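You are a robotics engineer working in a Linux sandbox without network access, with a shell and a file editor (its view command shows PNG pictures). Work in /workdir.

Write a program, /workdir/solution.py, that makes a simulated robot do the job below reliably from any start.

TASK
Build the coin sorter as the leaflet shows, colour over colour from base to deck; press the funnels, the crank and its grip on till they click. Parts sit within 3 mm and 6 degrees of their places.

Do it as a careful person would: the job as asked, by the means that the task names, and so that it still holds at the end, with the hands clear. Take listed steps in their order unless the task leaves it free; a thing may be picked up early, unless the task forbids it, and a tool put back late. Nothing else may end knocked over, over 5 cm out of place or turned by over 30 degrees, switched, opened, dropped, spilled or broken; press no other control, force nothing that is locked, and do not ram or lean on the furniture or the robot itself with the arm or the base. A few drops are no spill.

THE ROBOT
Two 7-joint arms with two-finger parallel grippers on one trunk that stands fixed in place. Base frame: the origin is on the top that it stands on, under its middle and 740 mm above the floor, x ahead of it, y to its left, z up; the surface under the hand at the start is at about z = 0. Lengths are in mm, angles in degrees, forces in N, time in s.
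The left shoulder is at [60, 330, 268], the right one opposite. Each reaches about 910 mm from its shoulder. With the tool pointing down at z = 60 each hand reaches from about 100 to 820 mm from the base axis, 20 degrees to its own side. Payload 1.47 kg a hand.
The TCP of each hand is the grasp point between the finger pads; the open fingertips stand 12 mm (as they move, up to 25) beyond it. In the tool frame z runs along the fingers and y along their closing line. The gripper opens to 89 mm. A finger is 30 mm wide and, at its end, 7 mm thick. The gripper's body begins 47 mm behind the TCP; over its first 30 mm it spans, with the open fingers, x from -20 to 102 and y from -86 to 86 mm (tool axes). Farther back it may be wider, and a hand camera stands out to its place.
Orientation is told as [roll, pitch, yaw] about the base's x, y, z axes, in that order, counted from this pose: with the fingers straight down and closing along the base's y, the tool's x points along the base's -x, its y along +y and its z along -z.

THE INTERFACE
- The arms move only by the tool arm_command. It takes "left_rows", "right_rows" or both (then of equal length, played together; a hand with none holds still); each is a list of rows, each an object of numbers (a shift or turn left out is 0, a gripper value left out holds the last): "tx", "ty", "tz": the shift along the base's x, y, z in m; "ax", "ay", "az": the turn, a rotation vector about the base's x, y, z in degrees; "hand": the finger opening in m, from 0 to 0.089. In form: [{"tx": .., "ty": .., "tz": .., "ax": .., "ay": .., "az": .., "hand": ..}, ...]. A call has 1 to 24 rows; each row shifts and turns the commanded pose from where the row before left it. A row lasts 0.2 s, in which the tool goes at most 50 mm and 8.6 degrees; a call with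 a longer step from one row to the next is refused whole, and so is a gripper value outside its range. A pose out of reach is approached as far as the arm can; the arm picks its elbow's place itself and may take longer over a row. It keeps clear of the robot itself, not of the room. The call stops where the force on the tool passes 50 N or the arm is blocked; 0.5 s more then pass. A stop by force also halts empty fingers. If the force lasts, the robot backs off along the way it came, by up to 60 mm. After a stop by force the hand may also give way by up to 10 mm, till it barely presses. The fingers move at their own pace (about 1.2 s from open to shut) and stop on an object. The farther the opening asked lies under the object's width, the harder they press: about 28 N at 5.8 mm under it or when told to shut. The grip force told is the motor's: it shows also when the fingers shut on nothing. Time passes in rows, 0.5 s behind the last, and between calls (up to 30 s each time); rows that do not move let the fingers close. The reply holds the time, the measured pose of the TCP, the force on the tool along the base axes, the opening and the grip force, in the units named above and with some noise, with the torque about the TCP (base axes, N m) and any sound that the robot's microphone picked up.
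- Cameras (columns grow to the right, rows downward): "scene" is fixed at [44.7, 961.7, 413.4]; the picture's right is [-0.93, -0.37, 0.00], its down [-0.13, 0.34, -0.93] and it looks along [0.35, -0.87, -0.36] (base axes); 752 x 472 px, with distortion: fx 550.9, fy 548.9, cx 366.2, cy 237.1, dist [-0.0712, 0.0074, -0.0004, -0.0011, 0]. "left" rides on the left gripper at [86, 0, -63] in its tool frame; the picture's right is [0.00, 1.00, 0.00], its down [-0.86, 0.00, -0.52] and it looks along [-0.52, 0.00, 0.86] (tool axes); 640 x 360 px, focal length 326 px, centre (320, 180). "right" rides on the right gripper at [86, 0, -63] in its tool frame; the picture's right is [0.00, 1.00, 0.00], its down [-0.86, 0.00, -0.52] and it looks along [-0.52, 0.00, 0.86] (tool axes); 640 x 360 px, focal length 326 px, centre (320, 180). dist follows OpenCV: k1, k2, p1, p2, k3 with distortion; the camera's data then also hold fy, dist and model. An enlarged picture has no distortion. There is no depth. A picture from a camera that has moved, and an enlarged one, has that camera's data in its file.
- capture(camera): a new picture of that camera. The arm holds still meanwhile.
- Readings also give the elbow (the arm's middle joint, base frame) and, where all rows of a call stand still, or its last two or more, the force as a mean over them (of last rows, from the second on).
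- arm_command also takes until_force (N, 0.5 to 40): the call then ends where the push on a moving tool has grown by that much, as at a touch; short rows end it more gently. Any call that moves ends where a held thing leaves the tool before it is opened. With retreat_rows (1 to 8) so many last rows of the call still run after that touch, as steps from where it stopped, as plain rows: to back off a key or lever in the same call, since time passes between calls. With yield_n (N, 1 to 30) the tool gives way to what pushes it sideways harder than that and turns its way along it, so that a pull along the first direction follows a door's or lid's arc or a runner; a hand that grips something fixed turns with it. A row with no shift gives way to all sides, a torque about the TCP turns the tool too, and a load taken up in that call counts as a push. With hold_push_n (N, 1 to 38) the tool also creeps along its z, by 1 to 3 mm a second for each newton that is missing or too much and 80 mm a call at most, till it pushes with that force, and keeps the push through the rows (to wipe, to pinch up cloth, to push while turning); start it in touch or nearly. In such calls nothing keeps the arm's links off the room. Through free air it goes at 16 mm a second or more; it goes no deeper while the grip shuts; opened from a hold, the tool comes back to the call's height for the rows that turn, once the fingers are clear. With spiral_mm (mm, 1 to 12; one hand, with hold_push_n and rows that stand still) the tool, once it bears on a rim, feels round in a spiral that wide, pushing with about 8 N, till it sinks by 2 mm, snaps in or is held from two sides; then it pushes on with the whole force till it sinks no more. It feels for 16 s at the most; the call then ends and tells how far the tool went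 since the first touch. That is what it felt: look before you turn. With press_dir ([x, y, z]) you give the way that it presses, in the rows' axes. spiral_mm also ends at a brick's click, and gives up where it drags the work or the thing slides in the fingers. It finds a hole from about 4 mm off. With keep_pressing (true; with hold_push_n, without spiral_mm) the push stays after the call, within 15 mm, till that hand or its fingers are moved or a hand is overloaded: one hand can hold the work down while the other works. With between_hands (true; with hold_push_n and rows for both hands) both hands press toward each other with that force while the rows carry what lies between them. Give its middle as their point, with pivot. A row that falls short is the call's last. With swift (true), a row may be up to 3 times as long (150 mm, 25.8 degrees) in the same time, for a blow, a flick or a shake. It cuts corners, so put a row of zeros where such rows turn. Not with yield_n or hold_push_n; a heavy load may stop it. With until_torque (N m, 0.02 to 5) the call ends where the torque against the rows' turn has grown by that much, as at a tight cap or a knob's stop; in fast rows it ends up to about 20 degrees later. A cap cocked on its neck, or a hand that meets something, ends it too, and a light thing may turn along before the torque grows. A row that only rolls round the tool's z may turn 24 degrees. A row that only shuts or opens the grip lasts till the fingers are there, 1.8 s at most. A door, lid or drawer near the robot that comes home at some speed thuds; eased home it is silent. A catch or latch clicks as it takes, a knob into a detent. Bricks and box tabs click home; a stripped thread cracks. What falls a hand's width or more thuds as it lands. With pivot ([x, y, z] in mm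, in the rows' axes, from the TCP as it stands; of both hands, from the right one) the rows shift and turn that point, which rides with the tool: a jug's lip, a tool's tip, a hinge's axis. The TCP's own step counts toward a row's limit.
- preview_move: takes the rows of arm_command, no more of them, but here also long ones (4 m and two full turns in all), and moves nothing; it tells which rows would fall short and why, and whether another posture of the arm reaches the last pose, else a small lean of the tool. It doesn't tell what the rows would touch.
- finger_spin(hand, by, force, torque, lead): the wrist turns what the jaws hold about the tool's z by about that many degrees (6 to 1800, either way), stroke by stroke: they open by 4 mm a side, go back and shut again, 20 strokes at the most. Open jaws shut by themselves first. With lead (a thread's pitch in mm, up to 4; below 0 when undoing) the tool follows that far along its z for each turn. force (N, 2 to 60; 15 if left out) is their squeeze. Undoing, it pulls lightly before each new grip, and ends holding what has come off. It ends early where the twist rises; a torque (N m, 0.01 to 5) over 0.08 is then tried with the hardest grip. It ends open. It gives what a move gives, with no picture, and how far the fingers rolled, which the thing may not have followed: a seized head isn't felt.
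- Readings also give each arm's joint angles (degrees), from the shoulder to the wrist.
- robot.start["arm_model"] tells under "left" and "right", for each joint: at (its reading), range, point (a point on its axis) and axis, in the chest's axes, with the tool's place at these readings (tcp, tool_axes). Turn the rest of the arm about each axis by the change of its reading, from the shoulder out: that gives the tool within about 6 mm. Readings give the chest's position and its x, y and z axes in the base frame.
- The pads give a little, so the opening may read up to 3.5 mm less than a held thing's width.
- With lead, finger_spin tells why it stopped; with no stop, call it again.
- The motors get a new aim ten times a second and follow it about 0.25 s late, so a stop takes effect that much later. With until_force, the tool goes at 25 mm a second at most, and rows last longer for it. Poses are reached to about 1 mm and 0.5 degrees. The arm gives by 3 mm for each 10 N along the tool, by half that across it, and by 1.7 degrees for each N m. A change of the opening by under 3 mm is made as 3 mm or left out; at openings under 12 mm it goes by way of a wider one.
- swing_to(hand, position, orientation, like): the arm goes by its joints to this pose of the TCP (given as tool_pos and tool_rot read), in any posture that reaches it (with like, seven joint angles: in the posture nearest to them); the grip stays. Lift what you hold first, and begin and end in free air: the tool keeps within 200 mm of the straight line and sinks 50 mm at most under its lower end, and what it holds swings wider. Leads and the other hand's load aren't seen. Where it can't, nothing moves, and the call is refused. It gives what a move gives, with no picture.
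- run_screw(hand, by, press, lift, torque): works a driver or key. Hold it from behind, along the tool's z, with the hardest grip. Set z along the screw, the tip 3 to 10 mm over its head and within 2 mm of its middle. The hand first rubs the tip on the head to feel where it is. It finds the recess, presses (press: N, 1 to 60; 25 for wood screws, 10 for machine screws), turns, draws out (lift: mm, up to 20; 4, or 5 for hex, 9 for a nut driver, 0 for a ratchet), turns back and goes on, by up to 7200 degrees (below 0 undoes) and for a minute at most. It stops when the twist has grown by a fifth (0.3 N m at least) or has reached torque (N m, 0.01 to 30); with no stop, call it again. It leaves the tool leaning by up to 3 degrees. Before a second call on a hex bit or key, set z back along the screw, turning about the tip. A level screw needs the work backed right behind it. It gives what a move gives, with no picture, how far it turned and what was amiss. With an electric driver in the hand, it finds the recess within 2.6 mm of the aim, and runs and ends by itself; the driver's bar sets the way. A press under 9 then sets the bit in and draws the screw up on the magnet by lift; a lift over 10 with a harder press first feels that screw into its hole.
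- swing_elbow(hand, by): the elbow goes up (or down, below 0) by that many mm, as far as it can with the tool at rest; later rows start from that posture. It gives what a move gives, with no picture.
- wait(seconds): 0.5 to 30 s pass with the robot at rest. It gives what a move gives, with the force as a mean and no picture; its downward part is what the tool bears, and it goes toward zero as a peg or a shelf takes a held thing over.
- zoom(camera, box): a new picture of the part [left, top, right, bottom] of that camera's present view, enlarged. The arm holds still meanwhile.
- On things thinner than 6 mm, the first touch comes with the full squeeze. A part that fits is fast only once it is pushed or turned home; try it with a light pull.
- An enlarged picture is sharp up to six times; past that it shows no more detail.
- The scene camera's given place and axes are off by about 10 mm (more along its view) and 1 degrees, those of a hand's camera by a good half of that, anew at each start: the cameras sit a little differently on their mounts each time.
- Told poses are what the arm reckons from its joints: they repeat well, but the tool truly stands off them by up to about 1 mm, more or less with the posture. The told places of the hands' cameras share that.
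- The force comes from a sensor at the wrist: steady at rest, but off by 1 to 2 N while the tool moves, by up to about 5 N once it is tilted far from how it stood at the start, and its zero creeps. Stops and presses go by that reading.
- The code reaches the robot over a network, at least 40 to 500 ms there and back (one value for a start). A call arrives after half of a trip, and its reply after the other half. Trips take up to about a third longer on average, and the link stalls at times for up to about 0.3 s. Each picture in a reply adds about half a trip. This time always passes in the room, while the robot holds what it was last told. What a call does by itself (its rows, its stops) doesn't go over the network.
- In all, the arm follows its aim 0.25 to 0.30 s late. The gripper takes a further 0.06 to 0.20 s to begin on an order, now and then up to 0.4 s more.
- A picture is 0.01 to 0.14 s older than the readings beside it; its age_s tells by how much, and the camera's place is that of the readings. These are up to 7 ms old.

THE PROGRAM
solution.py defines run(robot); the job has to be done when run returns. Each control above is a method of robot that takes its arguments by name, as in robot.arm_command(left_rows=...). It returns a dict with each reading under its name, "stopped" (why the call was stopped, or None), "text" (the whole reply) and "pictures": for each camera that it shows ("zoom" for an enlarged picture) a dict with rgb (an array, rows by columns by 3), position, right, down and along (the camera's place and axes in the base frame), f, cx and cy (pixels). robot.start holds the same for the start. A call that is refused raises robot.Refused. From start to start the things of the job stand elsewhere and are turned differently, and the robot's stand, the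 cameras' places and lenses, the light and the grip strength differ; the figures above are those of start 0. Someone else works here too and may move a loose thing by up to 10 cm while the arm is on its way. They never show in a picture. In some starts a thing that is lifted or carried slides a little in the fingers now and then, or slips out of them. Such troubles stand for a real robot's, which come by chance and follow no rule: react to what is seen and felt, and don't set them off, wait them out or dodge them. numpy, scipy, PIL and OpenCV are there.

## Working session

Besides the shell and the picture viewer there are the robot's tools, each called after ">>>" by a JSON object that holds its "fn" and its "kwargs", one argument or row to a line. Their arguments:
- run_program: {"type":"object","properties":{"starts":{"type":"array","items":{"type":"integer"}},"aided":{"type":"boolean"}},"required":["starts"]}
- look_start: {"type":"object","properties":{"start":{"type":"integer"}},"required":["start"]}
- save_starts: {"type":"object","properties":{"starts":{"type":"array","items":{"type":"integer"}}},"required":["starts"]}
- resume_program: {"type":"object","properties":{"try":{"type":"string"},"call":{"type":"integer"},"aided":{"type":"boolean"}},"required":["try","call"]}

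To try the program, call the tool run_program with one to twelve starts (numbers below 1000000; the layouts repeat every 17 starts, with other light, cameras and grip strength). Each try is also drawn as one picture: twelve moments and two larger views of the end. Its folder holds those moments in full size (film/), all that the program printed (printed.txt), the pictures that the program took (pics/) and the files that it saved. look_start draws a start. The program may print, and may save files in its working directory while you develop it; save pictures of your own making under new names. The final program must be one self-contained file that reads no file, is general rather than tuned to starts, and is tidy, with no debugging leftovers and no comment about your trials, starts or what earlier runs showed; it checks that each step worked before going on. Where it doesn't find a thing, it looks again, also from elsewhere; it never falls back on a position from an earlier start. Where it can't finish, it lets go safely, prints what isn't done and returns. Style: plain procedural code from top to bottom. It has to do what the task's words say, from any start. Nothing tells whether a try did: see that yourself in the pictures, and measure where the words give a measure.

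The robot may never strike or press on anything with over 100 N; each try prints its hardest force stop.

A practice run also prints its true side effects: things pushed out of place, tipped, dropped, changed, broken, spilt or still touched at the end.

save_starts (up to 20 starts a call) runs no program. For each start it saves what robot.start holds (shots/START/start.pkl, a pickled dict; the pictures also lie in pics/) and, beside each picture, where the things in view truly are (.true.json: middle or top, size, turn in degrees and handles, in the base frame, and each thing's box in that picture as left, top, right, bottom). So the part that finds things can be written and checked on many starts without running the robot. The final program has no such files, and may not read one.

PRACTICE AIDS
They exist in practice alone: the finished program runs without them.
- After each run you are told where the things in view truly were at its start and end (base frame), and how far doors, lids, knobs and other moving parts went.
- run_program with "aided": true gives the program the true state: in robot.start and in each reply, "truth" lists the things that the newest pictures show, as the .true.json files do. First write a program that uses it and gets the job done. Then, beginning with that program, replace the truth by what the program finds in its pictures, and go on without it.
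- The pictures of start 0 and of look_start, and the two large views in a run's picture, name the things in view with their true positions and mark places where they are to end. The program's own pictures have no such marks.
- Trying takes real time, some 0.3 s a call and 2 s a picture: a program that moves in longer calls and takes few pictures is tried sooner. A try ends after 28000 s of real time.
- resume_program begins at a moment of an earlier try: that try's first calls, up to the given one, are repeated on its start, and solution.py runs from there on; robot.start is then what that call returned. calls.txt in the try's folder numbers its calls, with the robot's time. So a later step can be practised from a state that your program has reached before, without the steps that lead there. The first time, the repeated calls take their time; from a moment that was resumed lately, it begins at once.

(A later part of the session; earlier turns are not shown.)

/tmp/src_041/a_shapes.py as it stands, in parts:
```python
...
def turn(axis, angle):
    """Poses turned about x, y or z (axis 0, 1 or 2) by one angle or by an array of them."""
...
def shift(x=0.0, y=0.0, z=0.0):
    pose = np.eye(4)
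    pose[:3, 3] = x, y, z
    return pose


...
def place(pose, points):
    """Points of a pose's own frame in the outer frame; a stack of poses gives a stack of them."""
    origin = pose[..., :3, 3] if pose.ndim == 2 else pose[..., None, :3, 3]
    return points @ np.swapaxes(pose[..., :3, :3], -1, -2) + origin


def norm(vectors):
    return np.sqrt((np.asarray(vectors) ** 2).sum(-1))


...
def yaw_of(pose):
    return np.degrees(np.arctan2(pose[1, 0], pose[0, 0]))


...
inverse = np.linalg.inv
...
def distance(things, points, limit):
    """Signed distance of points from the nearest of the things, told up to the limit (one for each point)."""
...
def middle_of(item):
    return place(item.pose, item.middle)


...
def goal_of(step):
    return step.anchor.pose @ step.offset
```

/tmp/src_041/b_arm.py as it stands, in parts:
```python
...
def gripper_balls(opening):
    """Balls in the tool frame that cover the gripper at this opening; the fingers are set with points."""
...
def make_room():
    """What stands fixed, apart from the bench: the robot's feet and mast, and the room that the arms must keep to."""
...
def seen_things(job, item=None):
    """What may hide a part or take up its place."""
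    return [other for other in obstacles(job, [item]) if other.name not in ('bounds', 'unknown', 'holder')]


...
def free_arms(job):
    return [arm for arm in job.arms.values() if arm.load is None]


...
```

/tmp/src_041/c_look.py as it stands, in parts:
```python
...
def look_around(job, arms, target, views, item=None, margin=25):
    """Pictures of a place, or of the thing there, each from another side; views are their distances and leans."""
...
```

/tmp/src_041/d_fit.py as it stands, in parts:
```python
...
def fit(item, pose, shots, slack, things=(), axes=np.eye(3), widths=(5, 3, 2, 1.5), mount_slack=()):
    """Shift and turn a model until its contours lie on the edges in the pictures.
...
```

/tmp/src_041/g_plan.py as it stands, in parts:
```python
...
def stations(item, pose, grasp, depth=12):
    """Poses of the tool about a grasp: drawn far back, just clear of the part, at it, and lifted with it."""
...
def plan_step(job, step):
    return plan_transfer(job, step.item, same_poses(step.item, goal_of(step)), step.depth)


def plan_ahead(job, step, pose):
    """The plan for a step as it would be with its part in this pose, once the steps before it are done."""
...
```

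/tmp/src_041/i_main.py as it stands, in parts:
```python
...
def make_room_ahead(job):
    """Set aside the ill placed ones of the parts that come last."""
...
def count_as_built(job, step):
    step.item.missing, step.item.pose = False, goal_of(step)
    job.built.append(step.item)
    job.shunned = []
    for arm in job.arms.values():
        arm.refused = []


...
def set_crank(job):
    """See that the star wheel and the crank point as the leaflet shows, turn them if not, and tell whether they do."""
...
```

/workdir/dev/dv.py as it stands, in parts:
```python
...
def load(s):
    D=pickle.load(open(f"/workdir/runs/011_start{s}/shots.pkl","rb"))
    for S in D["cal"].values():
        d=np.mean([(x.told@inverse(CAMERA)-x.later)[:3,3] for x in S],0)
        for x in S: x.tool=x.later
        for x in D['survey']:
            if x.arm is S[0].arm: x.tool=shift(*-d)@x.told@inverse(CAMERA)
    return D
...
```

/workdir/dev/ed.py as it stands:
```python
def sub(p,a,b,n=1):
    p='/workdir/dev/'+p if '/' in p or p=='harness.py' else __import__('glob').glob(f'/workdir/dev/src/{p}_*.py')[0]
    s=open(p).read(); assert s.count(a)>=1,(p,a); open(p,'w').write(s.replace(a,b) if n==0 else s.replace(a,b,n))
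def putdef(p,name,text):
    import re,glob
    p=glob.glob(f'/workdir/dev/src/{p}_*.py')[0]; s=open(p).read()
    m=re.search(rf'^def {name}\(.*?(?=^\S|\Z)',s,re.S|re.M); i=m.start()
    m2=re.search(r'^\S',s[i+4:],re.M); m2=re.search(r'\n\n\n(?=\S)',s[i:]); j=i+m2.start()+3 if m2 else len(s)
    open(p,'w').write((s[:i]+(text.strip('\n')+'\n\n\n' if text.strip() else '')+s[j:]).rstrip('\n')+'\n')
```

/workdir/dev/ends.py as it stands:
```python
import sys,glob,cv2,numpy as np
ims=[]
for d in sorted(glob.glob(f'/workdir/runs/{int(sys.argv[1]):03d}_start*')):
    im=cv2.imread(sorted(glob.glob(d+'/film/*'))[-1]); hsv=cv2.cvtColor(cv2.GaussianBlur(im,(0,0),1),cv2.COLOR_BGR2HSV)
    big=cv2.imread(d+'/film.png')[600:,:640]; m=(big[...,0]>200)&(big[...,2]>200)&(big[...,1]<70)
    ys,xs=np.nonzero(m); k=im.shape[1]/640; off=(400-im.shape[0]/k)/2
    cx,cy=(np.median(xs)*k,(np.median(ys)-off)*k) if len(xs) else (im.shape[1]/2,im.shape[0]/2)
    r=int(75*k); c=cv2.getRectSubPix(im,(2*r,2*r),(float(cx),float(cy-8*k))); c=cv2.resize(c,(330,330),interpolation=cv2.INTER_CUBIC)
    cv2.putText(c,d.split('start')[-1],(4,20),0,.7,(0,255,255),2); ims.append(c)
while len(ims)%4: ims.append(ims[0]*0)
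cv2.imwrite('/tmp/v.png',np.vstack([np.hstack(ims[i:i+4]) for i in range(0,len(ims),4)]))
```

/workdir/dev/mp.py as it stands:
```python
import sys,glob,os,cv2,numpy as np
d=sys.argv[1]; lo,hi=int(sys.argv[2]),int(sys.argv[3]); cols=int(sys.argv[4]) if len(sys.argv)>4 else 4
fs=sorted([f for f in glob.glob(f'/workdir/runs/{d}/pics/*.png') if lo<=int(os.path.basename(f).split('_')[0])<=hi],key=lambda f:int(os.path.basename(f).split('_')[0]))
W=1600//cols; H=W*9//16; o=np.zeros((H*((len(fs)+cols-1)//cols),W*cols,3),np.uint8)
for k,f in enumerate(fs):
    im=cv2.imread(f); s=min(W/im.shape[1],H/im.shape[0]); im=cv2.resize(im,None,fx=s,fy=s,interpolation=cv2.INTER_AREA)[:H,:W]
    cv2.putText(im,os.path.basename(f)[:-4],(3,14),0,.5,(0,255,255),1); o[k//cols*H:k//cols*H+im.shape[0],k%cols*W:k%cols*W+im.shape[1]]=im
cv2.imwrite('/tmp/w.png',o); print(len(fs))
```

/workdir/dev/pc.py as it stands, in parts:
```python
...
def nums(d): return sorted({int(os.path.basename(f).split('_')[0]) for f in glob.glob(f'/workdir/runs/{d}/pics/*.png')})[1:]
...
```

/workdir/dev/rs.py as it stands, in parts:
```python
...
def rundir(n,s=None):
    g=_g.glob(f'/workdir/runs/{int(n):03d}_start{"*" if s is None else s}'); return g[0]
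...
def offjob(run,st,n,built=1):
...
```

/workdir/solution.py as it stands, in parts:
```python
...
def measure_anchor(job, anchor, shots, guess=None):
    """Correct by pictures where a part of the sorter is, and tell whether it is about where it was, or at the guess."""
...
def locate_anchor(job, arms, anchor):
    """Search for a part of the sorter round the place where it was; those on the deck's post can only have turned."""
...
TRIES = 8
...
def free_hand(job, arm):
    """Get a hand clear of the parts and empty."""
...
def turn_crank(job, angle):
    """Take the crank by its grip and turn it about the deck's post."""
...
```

```bash
cd /workdir/dev; cat > e1.py <<'E'
from ed import sub
sub('g','''def hidden_part(job, item, pose, tool):''','''def grazes_deck(job, item, pose, grasp, opening):
    """Whether the gripper, rising from a part beside the sorter, might lift the deck off its pillars."""
    deck, balls = job.kit[-5], gripper_balls(opening)
    if item is deck or deck.missing or deck.pose[2, 3] < pose[2, 3] + 60:
        return False
    centres = place(np.linspace(*stations(item, pose, grasp)[2:], 12), balls[:, :3])
    return (distance([deck], centres, balls[:, 3] + 20) - balls[:, 3]).min() < 14


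def hidden_part(job, item, pose, tool):''')
sub('g','''    will not see the part, and where the tool stood when something went wrong.
''','''    will not see the part, close by the deck, and where the tool stood when something went wrong.
''')
sub('g','''        cost += 60 * sum(norm((tool - other)''','''        cost += 200 * grazes_deck(job, item, pose, grasp, opening)
        cost += 60 * sum(norm((tool - other)''')
sub('i','''    if step.item.kind == 'deck':
        covered =''','''    if step.item.kind == 'deck':
        if step.tries == 1:
            make_room_ahead(job)
        covered =''')
sub('i','''def set_crank(job):
    """See that the star wheel and the crank point as the leaflet shows, turn them if not, and tell whether they do."""
''','''def deck_rise(job, shots):
    """By how much the deck stands above its seat on the pillars."""
    base, deck = job.kit[0], job.kit[-5]
    pose, _ = fit(deck, deck.pose, shots, [3, 3, 3, 2, 2, 3], seen_things(job, deck), widths=(8, 5, 3, 2, 1.5))
    return pose[2, 3] - base.pose[2, 3] - DECK_HEIGHT


def finish(job):
    """Look the sorter over and turn the crank to point as the leaflet shows. Tells what is still amiss."""
''')
sub('i','''            shots = look_around(job, free_arms(job), middle_of(star), [(290, 20)] * 2, deck, margin=15)
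''','''            shots = look_around(job, free_arms(job), middle_of(star), [(290, 20)] * 2, deck, margin=15)
            amiss = ['the deck has come off its pillars'] * bool(deck_rise(job, shots) > 3)
''')
E
sed -n '/^def set_crank/,/^def run/p' src/i_main.py | head -5; grep -n "107" src/*.py; grep -n "^CRANK_ARM\|^CORNERS\|^SOCKETS" src/*.py; cat ed.py; ls -d ../runs/*/ | wc -l; for r in 034 035 036 037; do ls ../runs/${r}_*/shot20.pkl 2>/dev/null | wc -l; done; sed -n 1,16p rs.py
```

```text
def set_crank(job):
    """See that the star wheel and the crank point as the leaflet shows, turn them if not, and tell whether they do."""
    deck, _, star, crank, grip = job.kit[-5:]
    for _ in range(TRIES):
        try:
src/a_shapes.py:299:        [(deck, base, shift(z=107), 12, False)],
src/a_shapes.py:173:SOCKETS = {'green': (-30, -30), 'red': (30, -30), 'blue': (30, 30), 'orange': (-30, 30)}
src/a_shapes.py:175:CORNERS = [(-73, -73), (73, -73), (73, 73), (-73, 73)]
src/a_shapes.py:177:CRANK_ARM = 44.0
def sub(p,a,b,n=1):
    p='/workdir/dev/'+p if '/' in p or p=='harness.py' else __import__('glob').glob(f'/workdir/dev/src/{p}_*.py')[0]
    s=open(p).read(); assert s.count(a)>=1,(p,a); open(p,'w').write(s.replace(a,b) if n==0 else s.replace(a,b,n))
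def putdef(p,name,text):
    import re,glob
    p=glob.glob(f'/workdir/dev/src/{p}_*.py')[0]; s=open(p).read()
    m=re.search(rf'^def {name}\(.*?(?=^\S|\Z)',s,re.S|re.M); i=m.start()
    m2=re.search(r'^\S',s[i+4:],re.M); m2=re.search(r'\n\n\n(?=\S)',s[i:]); j=i+m2.start()+3 if m2 else len(s)
    open(p,'w').write((s[:i]+(text.strip('\n')+'\n\n\n' if text.strip() else '')+s[j:]).rstrip('\n')+'\n')
177
12
0
0
0
from dv import *
import glob as _g
def rundir(n,s=None):
    g=_g.glob(f'/workdir/runs/{int(n):03d}_start{"*" if s is None else s}'); return g[0]
def getshot(d,n):
    D=pickle.load(open(f'{d}/shot{n}.pkl','rb'))
    arm=Record(name=D['arm'],mount=D['mount'],gains=D['gains'],load=None,refused=[])
    kit=make_kit()
    for p,q in zip(kit,D['poses']): p.pose=q; p.missing=q is None
    room=make_room()
    for name,pose in D['room']:
        if name=='leaflet': L=make_leaflet(); L.pose=pose; L.missing=False; room.append(L)
    s=Record(arm=arm,rgb=cv2.imdecode(D['png'],1),tool=D['tool'],focal=D['focal'],centre=D['centre'],fingers=thing('fingers',finger_solids(D['opening']),D['tool']),layers={},kit=kit,room=room,n=n,D=D)
    return s
def named(s,name): return next(p for p in s.kit if p.name==name)
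def others(s,item): return [p for p in s.kit+s.room if p.pose is not None and p is not item and p.name!='bounds']
```

```bash
cd /workdir/dev; python - <<'E'
s=open('e1.py').read()
i=s.index("sub('i','''def set_crank")
s=s[:i]+'''
from ed import putdef
sub('a','CRANK_ARM = 44.0','CRANK_ARM = 44.0\\nDECK_HEIGHT = 107.0')
sub('a','shift(z=107)','shift(z=DECK_HEIGHT)')
putdef('i','set_crank',"""
def deck_is_seated(job, shots):
    \\"\\"\\"Whether the deck is still down on its pillars, by a fit that leaves its height free.\\"\\"\\"
    deck = job.kit[-5]
    pose, _ = fit(deck, deck.pose, shots, [3, 3, 3, 2, 2, 3], seen_things(job, deck), widths=(8, 5, 3, 2, 1.5))
    return pose[2, 3] < DECK_HEIGHT + 3


def finish(job):
    \\"\\"\\"Look the sorter over, and turn the star wheel and the crank to point as in the leaflet. Tells what is amiss.\\"\\"\\"
    deck, _, star, crank, grip = job.kit[-5:]
    for _ in range(TRIES):
        try:
            shots = look_around(job, free_arms(job), middle_of(star), [(290, 20)] * 2, deck, margin=15)
            for anchor in (deck, star, crank):
                if not measure_anchor(job, anchor, shots):
                    locate_anchor(job, free_arms(job), anchor)
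            grip.missing, grip.pose = False, goal_of(job.steps[-1])
            astray = [yaw_of(inverse(deck.pose) @ item.pose) for item in (star, crank)]
            astray[0] -= 90 * round((astray[0] - astray[1]) / 90)
            if abs(np.mean(astray)) >= 2.5:
                turn_crank(job, -np.mean(astray))
            elif np.abs(astray).max() >= 6:
                break
            else:
                return [] if deck_is_seated(job, shots) else ['the deck has come off its pillars']
        except Setback as setback:
            print(f'Setback: {setback}.')
            for arm in job.arms.values():
                arm.load = None
                if not arm.resting:
                    free_hand(job, arm)
    return ['the crank does not point as the leaflet shows']
""")
sub('i',"""        if not set_crank(job):
            not_done.append('the crank does not point as the leaflet shows')
""","""        not_done += finish(job)
""")
'''
open('e1.py','w').write(s)
E
sed -n 170,179p src/a_shapes.py; python e1.py && ./build.sh && python chk.py; diff solution_041.py ../solution.py; ls ../runs/*/shot20.pkl | sed 's/.*runs\///; s/\/shot.*//' | tail -40 | tr '\n' ' '
```

```text
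# The sorter's frame: x to its right and y to its back, as the leaflet's view from above has them.
SOCKETS = {'green': (-30, -30), 'red': (30, -30), 'blue': (30, 30), 'orange': (-30, 30)}
TUBE_RADIUS = {'green': 12.45, 'red': 13.03, 'blue': 14.1, 'orange': 15.63}
CORNERS = [(-73, -73), (73, -73), (73, 73), (-73, 73)]
TRAY_TOP = 8.0
CRANK_ARM = 44.0


2344 ../solution.py
unused ['run']
dups []
long []
177a178
> DECK_HEIGHT = 107.0
299c300
<         [(deck, base, shift(z=107), 12, False)],
---
>         [(deck, base, shift(z=DECK_HEIGHT), 12, False)],
1565a1567,1575
> def grazes_deck(job, item, pose, grasp, opening):
>     """Whether the gripper, rising from a part beside the sorter, might lift the deck off its pillars."""
>     deck, balls = job.kit[-5], gripper_balls(opening)
>     if item is deck or deck.missing or deck.pose[2, 3] < pose[2, 3] + 60:
>         return False
>     centres = place(np.linspace(*stations(item, pose, grasp)[2:], 12), balls[:, :3])
>     return (distance([deck], centres, balls[:, 3] + 20) - balls[:, 3]).min() < 14
> 
> 
1576c1586
<     will not see the part, and where the tool stood when something went wrong.
---
>     will not see the part, close by the deck, and where the tool stood when something went wrong.
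1593a1604
>         cost += 200 * grazes_deck(job, item, pose, grasp, opening)
2184a2196,2197
>         if step.tries == 1:
>             make_room_ahead(job)
2272,2273c2285,2293
< def set_crank(job):
<     """See that the star wheel and the crank point as the leaflet shows, turn them if not, and tell whether they do."""
---
> def deck_is_seated(job, shots):
>     """Whether the deck is still down on its pillars, by a fit that leaves its height free."""
>     deck = job.kit[-5]
>     pose, _ = fit(deck, deck.pose, shots, [3, 3, 3, 2, 2, 3], seen_things(job, deck), widths=(8, 5, 3, 2, 1.5))
>     return pose[2, 3] < DECK_HEIGHT + 3
> 
> 
> def finish(job):
>     """Look the sorter over, and turn the star wheel and the crank to point as in the leaflet. Tells what is amiss."""
2284,2286c2304,2309
<             if abs(np.mean(astray)) < 2.5:
<                 return np.abs(astray).max() < 6
<             turn_crank(job, -np.mean(astray))
---
>             if abs(np.mean(astray)) >= 2.5:
>                 turn_crank(job, -np.mean(astray))
>             elif np.abs(astray).max() >= 6:
>                 break
>             else:
>                 return [] if deck_is_seated(job, shots) else ['the deck has come off its pillars']
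2293c2316
<     return False
---
>     return ['the crank does not point as the leaflet shows']
2308,2309c2331
<         if not set_crank(job):
<             not_done.append('the crank does not point as the leaflet shows')
---
>         not_done += finish(job)
027_start355 028_start358 028_start359 028_start361 028_start362 028_start364 028_start365 028_start367 028_start368 028_start369 028_start370 028_start372 028_start373 030_start365 031_start373 032_start373 033_start408 033_start409 033_start410 033_start411 033_start412 033_start413 033_start414 033_start415 033_start416 033_start417 033_start418 033_start422 034_start436 034_start437 034_start438 034_start440 034_start441 034_start442 034_start444 034_start445 034_start447 034_start448 034_start449 034_start451 
```

```bash
cd /workdir/dev; cat > t78.py <<'E'
from rs import *
import sys,os,re
G=plan_step.__globals__; real=G['grazes_deck']
def report(tag,job):
    out=[]
    for step in job.steps[-4:]:
        if step.item.missing: out.append('?'); continue
        near=distance(job.kit[:1], middle_of(step.item), 150.0) < 150
        if not near: out.append('far'); continue
        G['grazes_deck']=lambda *a:False; p0=plan_ahead(job,step,step.item.pose)
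        G['grazes_deck']=real; p1=plan_ahead(job,step,step.item.pose)
        out.append(f"{step.item.name[:5]} {p0 and round(p0.cost)}->{p1 and round(p1.cost)}")
    print(tag,out,flush=True)
for a in sys.argv[1:]:
    if a=='504':
        job=offjob(34,436,40)
        for it in job.kit: it.missing=True
        job.room=make_room(); base=job.kit[0]; base.pose=shift(311.3,155,0)@turn(2,-72.6); base.missing=False
        for s in job.steps[:12]: count_as_built(job,s)
        for it,p in zip(job.kit[-5:],(shift(430,485,20),shift(227,371,8),shift(260,510,8),shift(348.2,293.4,8)@turn(2,32),shift(150,110,0))): it.pose,it.missing=p,False
        report(a,job); continue
    run,st=a.split(':'); d=rundir(run,st)
    ns=sorted(int(re.findall(r'\d+',os.path.basename(f))[0]) for f in glob.glob(d+'/shot*.pkl'))
    best=None
    for n in ns[30:]:
        D=pickle.load(open(f'{d}/shot{n}.pkl','rb'))
        if all(p is not None for p in D['poses']) and D['poses'][-5][2,3]<50: best=n
    if best is None: print(a,'none'); continue
    job=offjob(run,st,best)
    for s in job.steps[:12]: count_as_built(job,s)
    report(a,job)
E
(OMP_NUM_THREADS=1 timeout 170 python t78.py 504 34:436 34:437 34:438 34:440 34:441 34:442 34:444 33:409 > /tmp/a.txt 2>&1 &  OMP_NUM_THREADS=1 timeout 170 python t78.py 34:445 34:447 34:448 34:449 34:451 33:412 33:416 33:418 33:422 > /tmp/b.txt 2>&1; wait); cat /tmp/a.txt /tmp/b.txt
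```

```text
504 ['hoppe 65->65', 'far', 'crank 94->294', 'grip 65->65']
34:436 ['far', 'far', 'crank 67->73', 'grip 54->54']
34:437 ['hoppe 68->68', 'far', 'far', 'far']
34:438 ['hoppe 64->64', 'far', 'crank 59->59', 'grip 150->150']
34:440 ['hoppe 58->58', 'far', 'crank 56->56', 'grip 53->53']
34:441 ['hoppe 62->62', 'far', 'crank 59->59', 'far']
34:442 ['hoppe 59->59', 'far', 'crank 57->57', 'grip 108->108']
34:444 ['hoppe 61->61', 'far', 'crank 59->59', 'far']
33:409 ['hoppe 50->50', 'far', 'crank 57->57', 'grip 168->168']
34:445 ['hoppe 62->62', 'far', 'crank 64->64', 'grip 104->104']
34:447 ['hoppe 50->50', 'far', 'crank 59->59', 'far']
34:448 ['hoppe 57->57', 'far', 'crank 55->55', 'far']
34:449 ['hoppe 54->54', 'far', 'crank 67->67', 'far']
34:451 ['hoppe 58->58', 'far', 'crank 57->57', 'grip 166->166']
33:412 ['hoppe 60->60', 'far', 'crank 62->62', 'grip 106->106']
33:416 ['hoppe 59->59', 'far', 'crank 62->62', 'grip 119->119']
33:418 ['hoppe 59->59', 'far', 'crank 59->59', 'grip 118->118']
33:422 ['far', 'far', 'crank 68->127', 'grip 54->54']
```

```bash
cd /workdir/dev; cp ../solution.py solution_042.py; rm -rf /tmp/src_042; cp -r src /tmp/src_042
```

```text
(no output)
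```

>>> {"fn": "run_program", "kwargs": {
  "starts": [504,506,507,508,509,510,511,512,513,514,515]
}}

```text
start 504: the program ran to its end; ended at 1956 s after 1170 calls; force stops 0; side effects: none; picture: runs/042_start504/film.png
truly, at the start (base frame, mm): sorter base middle [372.0, 144.0, 11.0], turned -82.0 degrees; dime sorting tube middle [314.0, -126.0, 40.0], turned 90.0 degrees; cent sorting tube middle [464.0, -215.0, 32.0], turned 75.0 degrees; nickel sorting tube middle [335.0, -234.0, 40.0], turned -90.0 degrees; quarter sorting tube middle [485.0, -58.0, 15.0], turned -92.0 degrees; sorter pillar middle [407.0, -36.0, 64.0], turned -90.0 degrees; sorter pillar middle [407.0, -102.0, 64.0], turned -90.0 degrees; sorter pillar middle [407.0, -168.0, 64.0], turned -90.0 degrees; sorter pillar middle [407.0, -234.0, 64.0], turned -90.0 degrees; sorting deck middle [430.0, 485.0, 37.0], turned -90.0 degrees; hopper ring middle [227.0, 371.0, 26.0], turned 91.0 degrees; star wheel middle [260.0, 510.0, 36.0], turned -90.0 degrees; dime funnel middle [263.0, -102.0, 21.0], turned -90.0 degrees; cent funnel middle [154.0, -215.0, 13.0], turned 72.0 degrees; nickel funnel middle [310.0, -10.0, 21.0], turned -104.0 degrees; quarter funnel middle [244.0, -168.0, 21.0], turned -120.0 degrees
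truly, at the end (base frame, mm): sorter base middle [372.0, 144.0, 11.0], turned -82.0 degrees; quarter sorting tube middle [398.0, 178.0, 41.0], turned -174.0 degrees; sorter pillar middle [310.0, 62.0, 64.0], turned -82.0 degrees; sorter pillar middle [454.0, 82.0, 64.0], turned -79.0 degrees; sorter pillar middle [290.0, 206.0, 64.0], turned -91.0 degrees; sorter pillar middle [434.0, 226.0, 64.0], turned 70.0 degrees; sorting deck middle [372.0, 145.0, 124.0], turned -82.0 degrees; hopper ring middle [372.0, 145.0, 131.0], turned -170.0 degrees; star wheel middle [372.0, 145.0, 141.0], turned -171.0 degrees; dime funnel middle [338.0, 170.0, 78.0], turned -64.0 degrees; cent funnel middle [346.0, 111.0, 78.0], turned -53.0 degrees; nickel funnel middle [406.0, 118.0, 78.0], turned -142.0 degrees; quarter funnel middle [398.0, 178.0, 78.0], turned 27.0 degrees; sorter crank middle [376.0, 123.0, 168.0], turned -81.0 degrees; crank grip middle [379.0, 101.0, 184.0], turned 1.0 degrees; hopper parts board middle [351.0, 465.0, 10.0], turned -85.0 degrees
Setback: the grip does not lie as it did.
Setback: the orange tube cannot be reached.
Setback: the right hand was stopped on its way (the held thing left the tool).
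Setback: the left arm has no clear way.
Setback: the left arm has no clear way.
Setback: the right hand was stopped on its way (the held thing left the tool).
Setback: the grip cannot be reached.
The coin sorter is built.

start 506: the program ran to its end; ended at 1378 s after 869 calls; force stops 0; side effects: none; picture: runs/042_start506/film.png
truly, at the start (base frame, mm): sorter base middle [290.0, 94.0, 11.0], turned -99.0 degrees; dime sorting tube middle [438.0, -233.0, 13.0], turned -92.0 degrees; cent sorting tube middle [222.0, -137.0, 40.0], turned 156.0 degrees; nickel sorting tube middle [310.0, -280.0, 40.0], turned -70.0 degrees; quarter sorting tube middle [414.0, -104.0, 32.0], turned 164.0 degrees; sorter pillar middle [357.0, -86.0, 64.0], turned -90.0 degrees; sorter pillar middle [357.0, -152.0, 64.0], turned -90.0 degrees; sorter pillar middle [357.0, -218.0, 64.0], turned -90.0 degrees; sorter pillar middle [357.0, -284.0, 64.0], turned -90.0 degrees; sorting deck middle [380.0, 435.0, 37.0], turned -90.0 degrees; hopper ring middle [218.0, 293.0, 26.0], turned -90.0 degrees; star wheel middle [190.0, 464.0, 36.0], turned 66.0 degrees; dime funnel middle [276.0, -196.0, 21.0], turned 111.0 degrees; nickel funnel middle [160.0, -86.0, 17.0], turned 110.0 degrees; quarter funnel middle [229.0, -280.0, 21.0], turned -19.0 degrees; sorter crank middle [372.0, 297.0, 19.0], turned 85.0 degrees
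truly, at the end (base frame, mm): sorter base middle [291.0, 94.0, 11.0], turned -99.0 degrees; dime sorting tube middle [266.0, 128.0, 41.0], turned -36.0 degrees; cent sorting tube middle [256.0, 69.0, 41.0], turned -158.0 degrees; nickel sorting tube middle [316.0, 59.0, 41.0], turned -60.0 degrees; quarter sorting tube middle [325.0, 118.0, 41.0], turned 178.0 degrees; sorter pillar middle [207.0, 33.0, 64.0], turned -100.0 degrees; sorter pillar middle [230.0, 177.0, 64.0], turned -90.0 degrees; sorter pillar middle [352.0, 10.0, 64.0], turned -65.0 degrees; sorter pillar middle [374.0, 154.0, 64.0], turned -35.0 degrees; sorting deck middle [291.0, 93.0, 124.0], turned -99.0 degrees; hopper ring middle [292.0, 93.0, 131.0], turned -28.0 degrees; star wheel middle [292.0, 93.0, 141.0], turned 81.0 degrees; dime funnel middle [266.0, 128.0, 78.0], turned 155.0 degrees; cent funnel middle [256.0, 69.0, 78.0], turned -7.0 degrees; nickel funnel middle [316.0, 59.0, 78.0], turned 127.0 degrees; quarter funnel middle [325.0, 118.0, 78.0], turned -87.0 degrees
The coin sorter is built.

start 507: the program ran to its end; ended at 1244 s after 874 calls; force stops 0; side effects: none; picture: runs/042_start507/film.png
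truly, at the start (base frame, mm): sorter base middle [429.0, 128.0, 11.0], turned -79.0 degrees; dime sorting tube middle [335.0, -168.0, 40.0], turned -90.0 degrees; cent sorting tube middle [368.0, -53.0, 40.0], turned -172.0 degrees; nickel sorting tube middle [349.0, -229.0, 40.0], turned -98.0 degrees; quarter sorting tube middle [498.0, -268.0, 16.0], turned 89.0 degrees; sorter pillar middle [407.0, -36.0, 64.0], turned -90.0 degrees; sorter pillar middle [407.0, -102.0, 64.0], turned -90.0 degrees; sorter pillar middle [407.0, -168.0, 64.0], turned -90.0 degrees; sorter pillar middle [407.0, -234.0, 64.0], turned -90.0 degrees; sorting deck middle [430.0, 485.0, 37.0], turned -90.0 degrees; hopper ring middle [268.0, 343.0, 26.0], turned -90.0 degrees; star wheel middle [227.0, 501.0, 36.0], turned -150.0 degrees; dime funnel middle [206.0, -112.0, 13.0], turned -106.0 degrees; cent funnel middle [268.0, -217.0, 21.0], turned -154.0 degrees; nickel funnel middle [270.0, -17.0, 21.0], turned 5.0 degrees; quarter funnel middle [154.0, -188.0, 13.0], turned -44.0 degrees
truly, at the end (base frame, mm): sorter base middle [429.0, 128.0, 11.0], turned -79.0 degrees; dime sorting tube middle [394.0, 152.0, 41.0], turned -65.0 degrees; cent sorting tube middle [405.0, 93.0, 41.0], turned -126.0 degrees; nickel sorting tube middle [464.0, 104.0, 41.0], turned -69.0 degrees; quarter sorting tube middle [453.0, 163.0, 41.0], turned 36.0 degrees; sorter pillar middle [371.0, 43.0, 64.0], turned -80.0 degrees; sorter pillar middle [514.0, 70.0, 64.0], turned -58.0 degrees; sorter pillar middle [344.0, 187.0, 64.0], turned -44.0 degrees; sorter pillar middle [487.0, 213.0, 64.0], turned 58.0 degrees; sorting deck middle [429.0, 128.0, 124.0], turned -79.0 degrees; hopper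 ring middle [428.0, 128.0, 131.0], turned -61.0 degrees; star wheel middle [430.0, 127.0, 141.0], turned -169.0 degrees; dime funnel middle [394.0, 152.0, 78.0], turned 72.0 degrees; cent funnel middle [405.0, 93.0, 78.0], turned 54.0 degrees; nickel funnel middle [464.0, 104.0, 78.0], turned 73.0 degrees; quarter funnel middle [453.0, 163.0, 78.0], turned 104.0 degrees
Setback: the orange tube cannot be reached.
Setback: the hopper ring does not lie as it did.
The coin sorter is built.

start 508: the program ran to its end; ended at 1581 s after 934 calls; force stops 0; side effects: none; picture: runs/042_start508/film.png
truly, at the start (base frame, mm): sorter base middle [351.0, 134.0, 11.0], turned -180.0 degrees; dime sorting tube middle [365.0, -209.0, 40.0], turned -23.0 degrees; cent sorting tube middle [460.0, -5.0, 32.0], turned 79.0 degrees; quarter sorting tube middle [464.0, -158.0, 32.0], turned 20.0 degrees; sorter pillar middle [407.0, -36.0, 64.0], turned -90.0 degrees; sorter pillar middle [407.0, -102.0, 64.0], turned -90.0 degrees; sorter pillar middle [407.0, -168.0, 64.0], turned -90.0 degrees; sorter pillar middle [407.0, -234.0, 64.0], turned -90.0 degrees; sorting deck middle [430.0, 485.0, 37.0], turned -90.0 degrees; hopper ring middle [268.0, 343.0, 26.0], turned -90.0 degrees; star wheel middle [218.0, 536.0, 36.0], turned -179.0 degrees; dime funnel middle [333.0, -19.0, 21.0], turned -149.0 degrees; cent funnel middle [145.0, -134.0, 13.0], turned 66.0 degrees; nickel funnel middle [462.0, -78.0, 17.0], turned 131.0 degrees; quarter funnel middle [217.0, -251.0, 19.0], turned -156.0 degrees; sorter crank middle [410.0, 301.0, 19.0], turned 26.0 degrees
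truly, at the end (base frame, mm): sorter base middle [351.0, 133.0, 11.0], turned -180.0 degrees; dime sorting tube middle [381.0, 163.0, 41.0], turned 25.0 degrees; cent sorting tube middle [321.0, 163.0, 41.0], turned 102.0 degrees; nickel sorting tube middle [321.0, 103.0, 41.0], turned -121.0 degrees; quarter sorting tube middle [381.0, 104.0, 41.0], turned 58.0 degrees; sorter pillar middle [424.0, 207.0, 64.0], turned -60.0 degrees; sorter pillar middle [279.0, 60.0, 64.0], turned -89.0 degrees; sorter pillar middle [278.0, 206.0, 64.0], turned -69.0 degrees; sorter pillar middle [425.0, 61.0, 64.0], turned -59.0 degrees; sorting deck middle [352.0, 133.0, 124.0], turned -180.0 degrees; hopper ring middle [353.0, 133.0, 131.0], turned -24.0 degrees; star wheel middle [352.0, 133.0, 141.0], turned 92.0 degrees; dime funnel middle [381.0, 163.0, 78.0], turned -147.0 degrees; cent funnel middle [321.0, 163.0, 78.0], turned 108.0 degrees; nickel funnel middle [321.0, 103.0, 78.0], turned 103.0 degrees; quarter funnel middle [381.0, 104.0, 78.0], turned 110.0 degrees
The coin sorter is built.

start 509: the program ran to its end; ended at 2645 s after 2056 calls; force stops 0; side effects: none; picture: runs/042_start509/film.png
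truly, at the start (base frame, mm): sorter base middle [416.0, 115.0, 11.0], turned -94.0 degrees; dime sorting tube middle [361.0, -175.0, 40.0], turned -91.0 degrees; cent sorting tube middle [353.0, -53.0, 40.0], turned -74.0 degrees; nickel sorting tube middle [335.0, -234.0, 40.0], turned -90.0 degrees; quarter sorting tube middle [323.0, -116.0, 40.0], turned 106.0 degrees; sorter pillar middle [407.0, -36.0, 64.0], turned -90.0 degrees; sorter pillar middle [407.0, -102.0, 64.0], turned -90.0 degrees; sorter pillar middle [407.0, -168.0, 64.0], turned -90.0 degrees; sorter pillar middle [407.0, -234.0, 64.0], turned -90.0 degrees; sorting deck middle [425.0, 485.0, 37.0], turned -89.0 degrees; hopper ring middle [264.0, 342.0, 26.0], turned -89.0 degrees; star wheel middle [255.0, 509.0, 36.0], turned -89.0 degrees; dime funnel middle [263.0, -102.0, 21.0], turned -90.0 degrees; cent funnel middle [249.0, -195.0, 21.0], turned -110.0 degrees; nickel funnel middle [261.0, -7.0, 21.0], turned 157.0 degrees; quarter funnel middle [133.0, -140.0, 13.0], turned 132.0 degrees
truly, at the end (base frame, mm): sorter base middle [416.0, 116.0, 11.0], turned -94.0 degrees; dime sorting tube middle [389.0, 148.0, 41.0], turned -47.0 degrees; cent sorting tube middle [385.0, 88.0, 41.0], turned -38.0 degrees; nickel sorting tube middle [444.0, 84.0, 41.0], turned -50.0 degrees; quarter sorting tube middle [321.0, -111.0, 40.0], turned 137.0 degrees; sorter pillar middle [407.0, -36.0, 64.0], turned -90.0 degrees; sorter pillar middle [407.0, -102.0, 64.0], turned -90.0 degrees; sorter pillar middle [407.0, -168.0, 64.0], turned -90.0 degrees; sorter pillar middle [407.0, -234.0, 64.0], turned -90.0 degrees; sorting deck middle [425.0, 485.0, 37.0], turned -89.0 degrees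; hopper ring middle [264.0, 342.0, 26.0], turned -89.0 degrees; star wheel middle [255.0, 509.0, 36.0], turned -89.0 degrees; dime funnel middle [263.0, -102.0, 21.0], turned -90.0 degrees; cent funnel middle [249.0, -195.0, 21.0], turned -110.0 degrees; nickel funnel middle [261.0, -7.0, 21.0], turned 157.0 degrees; quarter funnel middle [133.0, -140.0, 13.0], turned 132.0 degrees
Setback: the left arm was stopped on its way (the held thing left the tool).
Setback: the orange tube does not go in.
Setback: the orange tube does not go in.
Setback: the orange tube does not go in.
Setback: the orange tube does not go in.
Setback: the orange tube does not go in.
Setback: the orange tube does not go in.
Setback: the orange tube does not go in.
Setback: the orange tube does not go in.
Stopped: the orange tube could not be put in.
Not done: the orange tube is not in place; the green funnel is not in place; the red funnel is not in place; the blue funnel is not in place; the orange funnel is not in place; the pillar is not in place; the pillar is not in place; the pillar is not in place; the pillar is not in place; the deck is not in place; the hopper ring is not in place; the star wheel is not in place; the crank is not in place; the grip is not in place.

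start 510: the program ran to its end; ended at 1616 s after 872 calls; force stops 0; side effects: none; picture: runs/042_start510/film.png
truly, at the start (base frame, mm): sorter base middle [345.0, 90.0, 11.0], turned -90.0 degrees; dime sorting tube middle [360.0, -58.0, 40.0], turned 50.0 degrees; cent sorting tube middle [464.0, -150.0, 32.0], turned 115.0 degrees; nickel sorting tube middle [335.0, -284.0, 40.0], turned -90.0 degrees; quarter sorting tube middle [364.0, -124.0, 40.0], turned 73.0 degrees; sorter pillar middle [407.0, -86.0, 64.0], turned -90.0 degrees; sorter pillar middle [407.0, -152.0, 64.0], turned -90.0 degrees; sorter pillar middle [407.0, -218.0, 64.0], turned -90.0 degrees; sorter pillar middle [407.0, -284.0, 64.0], turned -90.0 degrees; sorting deck middle [430.0, 435.0, 37.0], turned -90.0 degrees; hopper ring middle [268.0, 293.0, 26.0], turned -90.0 degrees; dime funnel middle [257.0, -138.0, 21.0], turned -147.0 degrees; cent funnel middle [273.0, -282.0, 21.0], turned -18.0 degrees; nickel funnel middle [251.0, -64.0, 21.0], turned -166.0 degrees; quarter funnel middle [166.0, -239.0, 13.0], turned -166.0 degrees; sorter crank middle [411.0, 302.0, 19.0], turned -6.0 degrees
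truly, at the end (base frame, mm): sorter base middle [345.0, 90.0, 11.0], turned -90.0 degrees; dime sorting tube middle [315.0, 120.0, 41.0], turned 64.0 degrees; cent sorting tube middle [315.0, 60.0, 41.0], turned 116.0 degrees; nickel sorting tube middle [375.0, 61.0, 41.0], turned -44.0 degrees; quarter sorting tube middle [375.0, 120.0, 41.0], turned 33.0 degrees; sorter pillar middle [272.0, 163.0, 64.0], turned -54.0 degrees; sorter pillar middle [418.0, 17.0, 64.0], turned -68.0 degrees; sorter pillar middle [418.0, 163.0, 64.0], turned -40.0 degrees; sorter pillar middle [272.0, 17.0, 64.0], turned -53.0 degrees; sorting deck middle [346.0, 89.0, 124.0], turned -90.0 degrees; hopper ring middle [346.0, 89.0, 131.0], turned -17.0 degrees; star wheel middle [346.0, 89.0, 141.0], turned 180.0 degrees; dime funnel middle [315.0, 120.0, 78.0], turned -112.0 degrees; cent funnel middle [315.0, 60.0, 78.0], turned 32.0 degrees; nickel funnel middle [375.0, 61.0, 78.0], turned -102.0 degrees; quarter funnel middle [375.0, 120.0, 78.0], turned 86.0 degrees
The coin sorter is built.

start 511: the program ran to its end; ended at 1284 s after 901 calls; force stops 0; side effects: none; picture: runs/042_start511/film.png
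truly, at the start (base frame, mm): sorter base middle [286.0, 31.0, 11.0], turned -169.0 degrees; dime sorting tube middle [355.0, -145.0, 40.0], turned -9.0 degrees; cent sorting tube middle [462.0, -158.0, 32.0], turned -5.0 degrees; nickel sorting tube middle [335.0, -334.0, 40.0], turned -90.0 degrees; quarter sorting tube middle [324.0, -228.0, 40.0], turned -24.0 degrees; sorter pillar middle [407.0, -136.0, 64.0], turned -90.0 degrees; sorter pillar middle [407.0, -202.0, 64.0], turned -90.0 degrees; sorter pillar middle [407.0, -268.0, 64.0], turned -90.0 degrees; sorter pillar middle [407.0, -334.0, 64.0], turned -90.0 degrees; sorting deck middle [430.0, 385.0, 37.0], turned -90.0 degrees; hopper ring middle [268.0, 243.0, 26.0], turned -90.0 degrees; star wheel middle [201.0, 380.0, 36.0], turned -5.0 degrees; dime funnel middle [263.0, -202.0, 21.0], turned -90.0 degrees; cent funnel middle [172.0, -228.0, 13.0], turned -63.0 degrees; nickel funnel middle [213.0, -132.0, 18.0], turned -115.0 degrees; quarter funnel middle [247.0, -300.0, 21.0], turned -170.0 degrees
truly, at the end (base frame, mm): sorter base middle [286.0, 31.0, 11.0], turned -169.0 degrees; quarter sorting tube middle [321.0, 7.0, 41.0], turned -10.0 degrees; sorter pillar middle [343.0, 116.0, 64.0], turned -48.0 degrees; sorter pillar middle [229.0, -56.0, 64.0], turned -58.0 degrees; sorter pillar middle [200.0, 87.0, 64.0], turned -14.0 degrees; sorter pillar middle [372.0, -27.0, 64.0], turned -43.0 degrees; sorting deck middle [286.0, 30.0, 124.0], turned -168.0 degrees; hopper ring middle [287.0, 30.0, 131.0], turned 31.0 degrees; star wheel middle [286.0, 30.0, 141.0], turned 12.0 degrees; dime funnel middle [309.0, 66.0, 78.0], turned -44.0 degrees; cent funnel middle [251.0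, 54.0, 78.0], turned 55.0 degrees; nickel funnel middle [262.0, -5.0, 78.0], turned -91.0 degrees; quarter funnel middle [321.0, 7.0, 78.0], turned 102.0 degrees; sorter crank middle [265.0, 25.0, 168.0], turned -167.0 degrees; crank grip middle [243.0, 20.0, 184.0], turned 75.0 degrees; tube parts board middle [335.0, -235.0, 10.0], turned -90.0 degrees
Setback: the fingers did not close on the crank.
The coin sorter is built.

start 512: the program ran to its end; ended at 1723 s after 923 calls; force stops 0; side effects: none; picture: runs/042_start512/film.png
truly, at the start (base frame, mm): sorter base middle [343.0, 145.0, 11.0], turned -82.0 degrees; dime sorting tube middle [360.0, -184.0, 40.0], turned 79.0 degrees; cent sorting tube middle [464.0, -60.0, 32.0], turned 69.0 degrees; nickel sorting tube middle [335.0, -234.0, 40.0], turned -90.0 degrees; quarter sorting tube middle [355.0, -60.0, 40.0], turned -23.0 degrees; sorter pillar middle [407.0, -36.0, 64.0], turned -90.0 degrees; sorter pillar middle [407.0, -102.0, 64.0], turned -90.0 degrees; sorter pillar middle [407.0, -168.0, 64.0], turned -90.0 degrees; sorter pillar middle [407.0, -234.0, 64.0], turned -90.0 degrees; sorting deck middle [430.0, 485.0, 37.0], turned -90.0 degrees; hopper ring middle [251.0, 362.0, 26.0], turned -8.0 degrees; star wheel middle [260.0, 510.0, 36.0], turned -90.0 degrees; dime funnel middle [464.0, -232.0, 13.0], turned 17.0 degrees; cent funnel middle [270.0, -171.0, 21.0], turned -148.0 degrees; nickel funnel middle [287.0, -8.0, 21.0], turned 60.0 degrees; quarter funnel middle [141.0, -192.0, 13.0], turned 37.0 degrees
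truly, at the end (base frame, mm): sorter base middle [343.0, 145.0, 11.0], turned -82.0 degrees; dime sorting tube middle [309.0, 171.0, 41.0], turned 121.0 degrees; cent sorting tube middle [318.0, 112.0, 41.0], turned 106.0 degrees; nickel sorting tube middle [377.0, 120.0, 41.0], turned -37.0 degrees; quarter sorting tube middle [369.0, 179.0, 41.0], turned -54.0 degrees; sorter pillar middle [262.0, 208.0, 64.0], turned -33.0 degrees; sorter pillar middle [426.0, 83.0, 64.0], turned -48.0 degrees; sorter pillar middle [281.0, 63.0, 64.0], turned -58.0 degrees; sorter pillar middle [406.0, 227.0, 64.0], turned 59.0 degrees; sorting deck middle [344.0, 146.0, 124.0], turned -82.0 degrees; hopper ring middle [345.0, 146.0, 131.0], turned 64.0 degrees; star wheel middle [344.0, 145.0, 141.0], turned -171.0 degrees; dime funnel middle [309.0, 171.0, 78.0], turned 55.0 degrees; cent funnel middle [318.0, 112.0, 78.0], turned -175.0 degrees; nickel funnel middle [377.0, 120.0, 78.0], turned 104.0 degrees; quarter funnel middle [369.0, 179.0, 78.0], turned -108.0 degrees
The coin sorter is built.

start 513: the program ran to its end; ended at 1381 s after 787 calls; force stops 0; side effects: none; picture: runs/042_start513/film.png
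truly, at the start (base frame, mm): sorter base middle [222.0, 86.0, 11.0], turned -11.0 degrees; dime sorting tube middle [301.0, -253.0, 40.0], turned 25.0 degrees; cent sorting tube middle [297.0, -74.0, 40.0], turned -179.0 degrees; nickel sorting tube middle [413.0, -263.0, 32.0], turned -170.0 degrees; quarter sorting tube middle [285.0, -152.0, 40.0], turned -90.0 degrees; sorter pillar middle [357.0, -86.0, 64.0], turned -90.0 degrees; sorter pillar middle [357.0, -152.0, 64.0], turned -90.0 degrees; sorter pillar middle [357.0, -218.0, 64.0], turned -90.0 degrees; sorter pillar middle [357.0, -284.0, 64.0], turned -90.0 degrees; sorting deck middle [380.0, 435.0, 37.0], turned -90.0 degrees; hopper ring middle [218.0, 293.0, 26.0], turned -90.0 degrees; star wheel middle [210.0, 460.0, 36.0], turned -90.0 degrees; dime funnel middle [213.0, -152.0, 21.0], turned -90.0 degrees; cent funnel middle [236.0, -276.0, 21.0], turned -78.0 degrees; nickel funnel middle [184.0, -86.0, 21.0], turned 18.0 degrees; quarter funnel middle [15.0, -196.0, 13.0], turned 107.0 degrees
truly, at the end (base frame, mm): sorter base middle [222.0, 87.0, 11.0], turned -11.0 degrees; dime sorting tube middle [187.0, 63.0, 41.0], turned 95.0 degrees; cent sorting tube middle [246.0, 52.0, 41.0], turned -174.0 degrees; nickel sorting tube middle [257.0, 110.0, 41.0], turned -114.0 degrees; quarter sorting tube middle [198.0, 122.0, 41.0], turned -41.0 degrees; sorter pillar middle [137.0, 28.0, 64.0], turned -42.0 degrees; sorter pillar middle [307.0, 145.0, 64.0], turned -52.0 degrees; sorter pillar middle [281.0, 1.0, 64.0], turned -52.0 degrees; sorter pillar middle [164.0, 172.0, 64.0], turned -36.0 degrees; sorting deck middle [223.0, 86.0, 124.0], turned -11.0 degrees; hopper ring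 middle [223.0, 85.0, 131.0], turned -31.0 degrees; star wheel middle [223.0, 86.0, 141.0], turned 168.0 degrees; dime funnel middle [187.0, 63.0, 78.0], turned 25.0 degrees; cent funnel middle [246.0, 52.0, 78.0], turned 43.0 degrees; nickel funnel middle [257.0, 110.0, 78.0], turned 57.0 degrees; quarter funnel middle [198.0, 122.0, 78.0], turned 28.0 degrees
The coin sorter is built.

start 514: the program ran to its end; ended at 1539 s after 870 calls; force stops 0; side effects: none; picture: runs/042_start514/film.png
truly, at the start (base frame, mm): sorter base middle [286.0, 139.0, 11.0], turned -98.0 degrees; dime sorting tube middle [337.0, -227.0, 40.0], turned 51.0 degrees; cent sorting tube middle [343.0, -7.0, 40.0], turned 11.0 degrees; nickel sorting tube middle [267.0, -49.0, 40.0], turned -155.0 degrees; quarter sorting tube middle [488.0, -147.0, 16.0], turned 86.0 degrees; sorter pillar middle [407.0, -36.0, 64.0], turned -90.0 degrees; sorter pillar middle [407.0, -102.0, 64.0], turned -90.0 degrees; sorter pillar middle [407.0, -168.0, 64.0], turned -90.0 degrees; sorter pillar middle [407.0, -234.0, 64.0], turned -90.0 degrees; sorting deck middle [430.0, 485.0, 37.0], turned -90.0 degrees; hopper ring middle [259.0, 351.0, 26.0], turned 173.0 degrees; star wheel middle [260.0, 510.0, 36.0], turned -90.0 degrees; dime funnel middle [263.0, -102.0, 21.0], turned -90.0 degrees; cent funnel middle [269.0, -187.0, 21.0], turned -10.0 degrees; nickel funnel middle [350.0, -99.0, 21.0], turned -55.0 degrees; quarter funnel middle [137.0, -221.0, 13.0], turned 48.0 degrees
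truly, at the end (base frame, mm): sorter base middle [286.0, 139.0, 11.0], turned -98.0 degrees; cent sorting tube middle [253.0, 112.0, 41.0], turned 33.0 degrees; nickel sorting tube middle [312.0, 105.0, 41.0], turned -148.0 degrees; quarter sorting tube middle [320.0, 164.0, 41.0], turned 52.0 degrees; sorter pillar middle [205.0, 76.0, 64.0], turned -109.0 degrees; sorter pillar middle [224.0, 221.0, 64.0], turned 176.0 degrees; sorter pillar middle [349.0, 56.0, 64.0], turned -78.0 degrees; sorter pillar middle [369.0, 202.0, 64.0], turned -47.0 degrees; sorting deck middle [287.0, 139.0, 124.0], turned -98.0 degrees; hopper ring middle [288.0, 139.0, 131.0], turned -121.0 degrees; star wheel middle [288.0, 139.0, 141.0], turned 172.0 degrees; dime funnel middle [261.0, 172.0, 78.0], turned -67.0 degrees; cent funnel middle [253.0, 112.0, 78.0], turned -12.0 degrees; nickel funnel middle [312.0, 105.0, 78.0], turned -50.0 degrees; quarter funnel middle [320.0, 164.0, 78.0], turned 58.0 degrees; sorter crank middle [285.0, 117.0, 168.0], turned -97.0 degrees
Setback: the orange tube cannot be reached.
The coin sorter is built.

start 515: the program ran to its end; ended at 1430 s after 918 calls; force stops 0; side effects: none; picture: runs/042_start515/film.png
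truly, at the start (base frame, mm): sorter base middle [381.0, 35.0, 11.0], turned 106.0 degrees; dime sorting tube middle [495.0, -104.0, 13.0], turned 93.0 degrees; cent sorting tube middle [461.0, -214.0, 32.0], turned 146.0 degrees; nickel sorting tube middle [350.0, -265.0, 40.0], turned 110.0 degrees; quarter sorting tube middle [337.0, -204.0, 40.0], turned -91.0 degrees; sorter pillar middle [410.0, -139.0, 64.0], turned -91.0 degrees; sorter pillar middle [409.0, -205.0, 64.0], turned -91.0 degrees; sorter pillar middle [407.0, -271.0, 64.0], turned -91.0 degrees; sorter pillar middle [406.0, -337.0, 64.0], turned -91.0 degrees; sorting deck middle [424.0, 384.0, 37.0], turned -91.0 degrees; hopper ring middle [260.0, 243.0, 26.0], turned -91.0 degrees; star wheel middle [218.0, 438.0, 36.0], turned -30.0 degrees; dime funnel middle [346.0, -133.0, 21.0], turned 72.0 degrees; cent funnel middle [234.0, -350.0, 21.0], turned -147.0 degrees; nickel funnel middle [236.0, -138.0, 21.0], turned 92.0 degrees; quarter funnel middle [251.0, -228.0, 21.0], turned -56.0 degrees
truly, at the end (base frame, mm): sorter base middle [381.0, 35.0, 11.0], turned 106.0 degrees; dime sorting tube middle [418.0, 15.0, 41.0], turned -112.0 degrees; cent sorting tube middle [402.0, 73.0, 41.0], turned -176.0 degrees; nickel sorting tube middle [343.0, 56.0, 41.0], turned 160.0 degrees; quarter sorting tube middle [360.0, -2.0, 41.0], turned -52.0 degrees; sorter pillar middle [291.0, 85.0, 64.0], turned -41.0 degrees; sorter pillar middle [332.0, -55.0, 64.0], turned -69.0 degrees; sorter pillar middle [472.0, -15.0, 64.0], turned -51.0 degrees; sorter pillar middle [431.0, 126.0, 64.0], turned -41.0 degrees; sorting deck middle [382.0, 35.0, 124.0], turned 106.0 degrees; hopper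 ring middle [383.0, 35.0, 131.0], turned 53.0 degrees; star wheel middle [382.0, 34.0, 141.0], turned -165.0 degrees; dime funnel middle [418.0, 15.0, 78.0], turned 93.0 degrees; cent funnel middle [402.0, 73.0, 78.0], turned 172.0 degrees; nickel funnel middle [343.0, 56.0, 78.0], turned 129.0 degrees; quarter funnel middle [360.0, -2.0, 78.0], turned 36.0 degrees
Setback: the grip does not lie as it did.
Setback: the green tube cannot be reached.
The coin sorter is built.
```

```bash
cd /workdir/dev; python ends.py 042; python - <<'E'
from pc import nums
N=nums('042_start509'); print(N[:90])
E
python mp.py 042_start509 140 420 6
```

```text
[17, 21, 27, 32, 43, 47, 52, 56, 61, 72, 81, 87, 94, 108, 113, 118, 125, 131, 135, 140, 144, 149, 153, 157, 161, 165, 174, 178, 183, 188, 196, 199, 221, 227, 234, 241, 249, 254, 260, 267, 277, 281, 288, 292, 298, 302, 307, 311, 318, 323, 327, 333, 338, 342, 351, 355, 360, 364, 372, 375, 379, 382, 389, 394, 402, 405, 411, 418, 426, 429, 442, 454, 459, 466, 471, 474, 486, 506, 512, 515, 528, 548, 552, 558, 564, 567, 580, 609, 629, 650]
49
```

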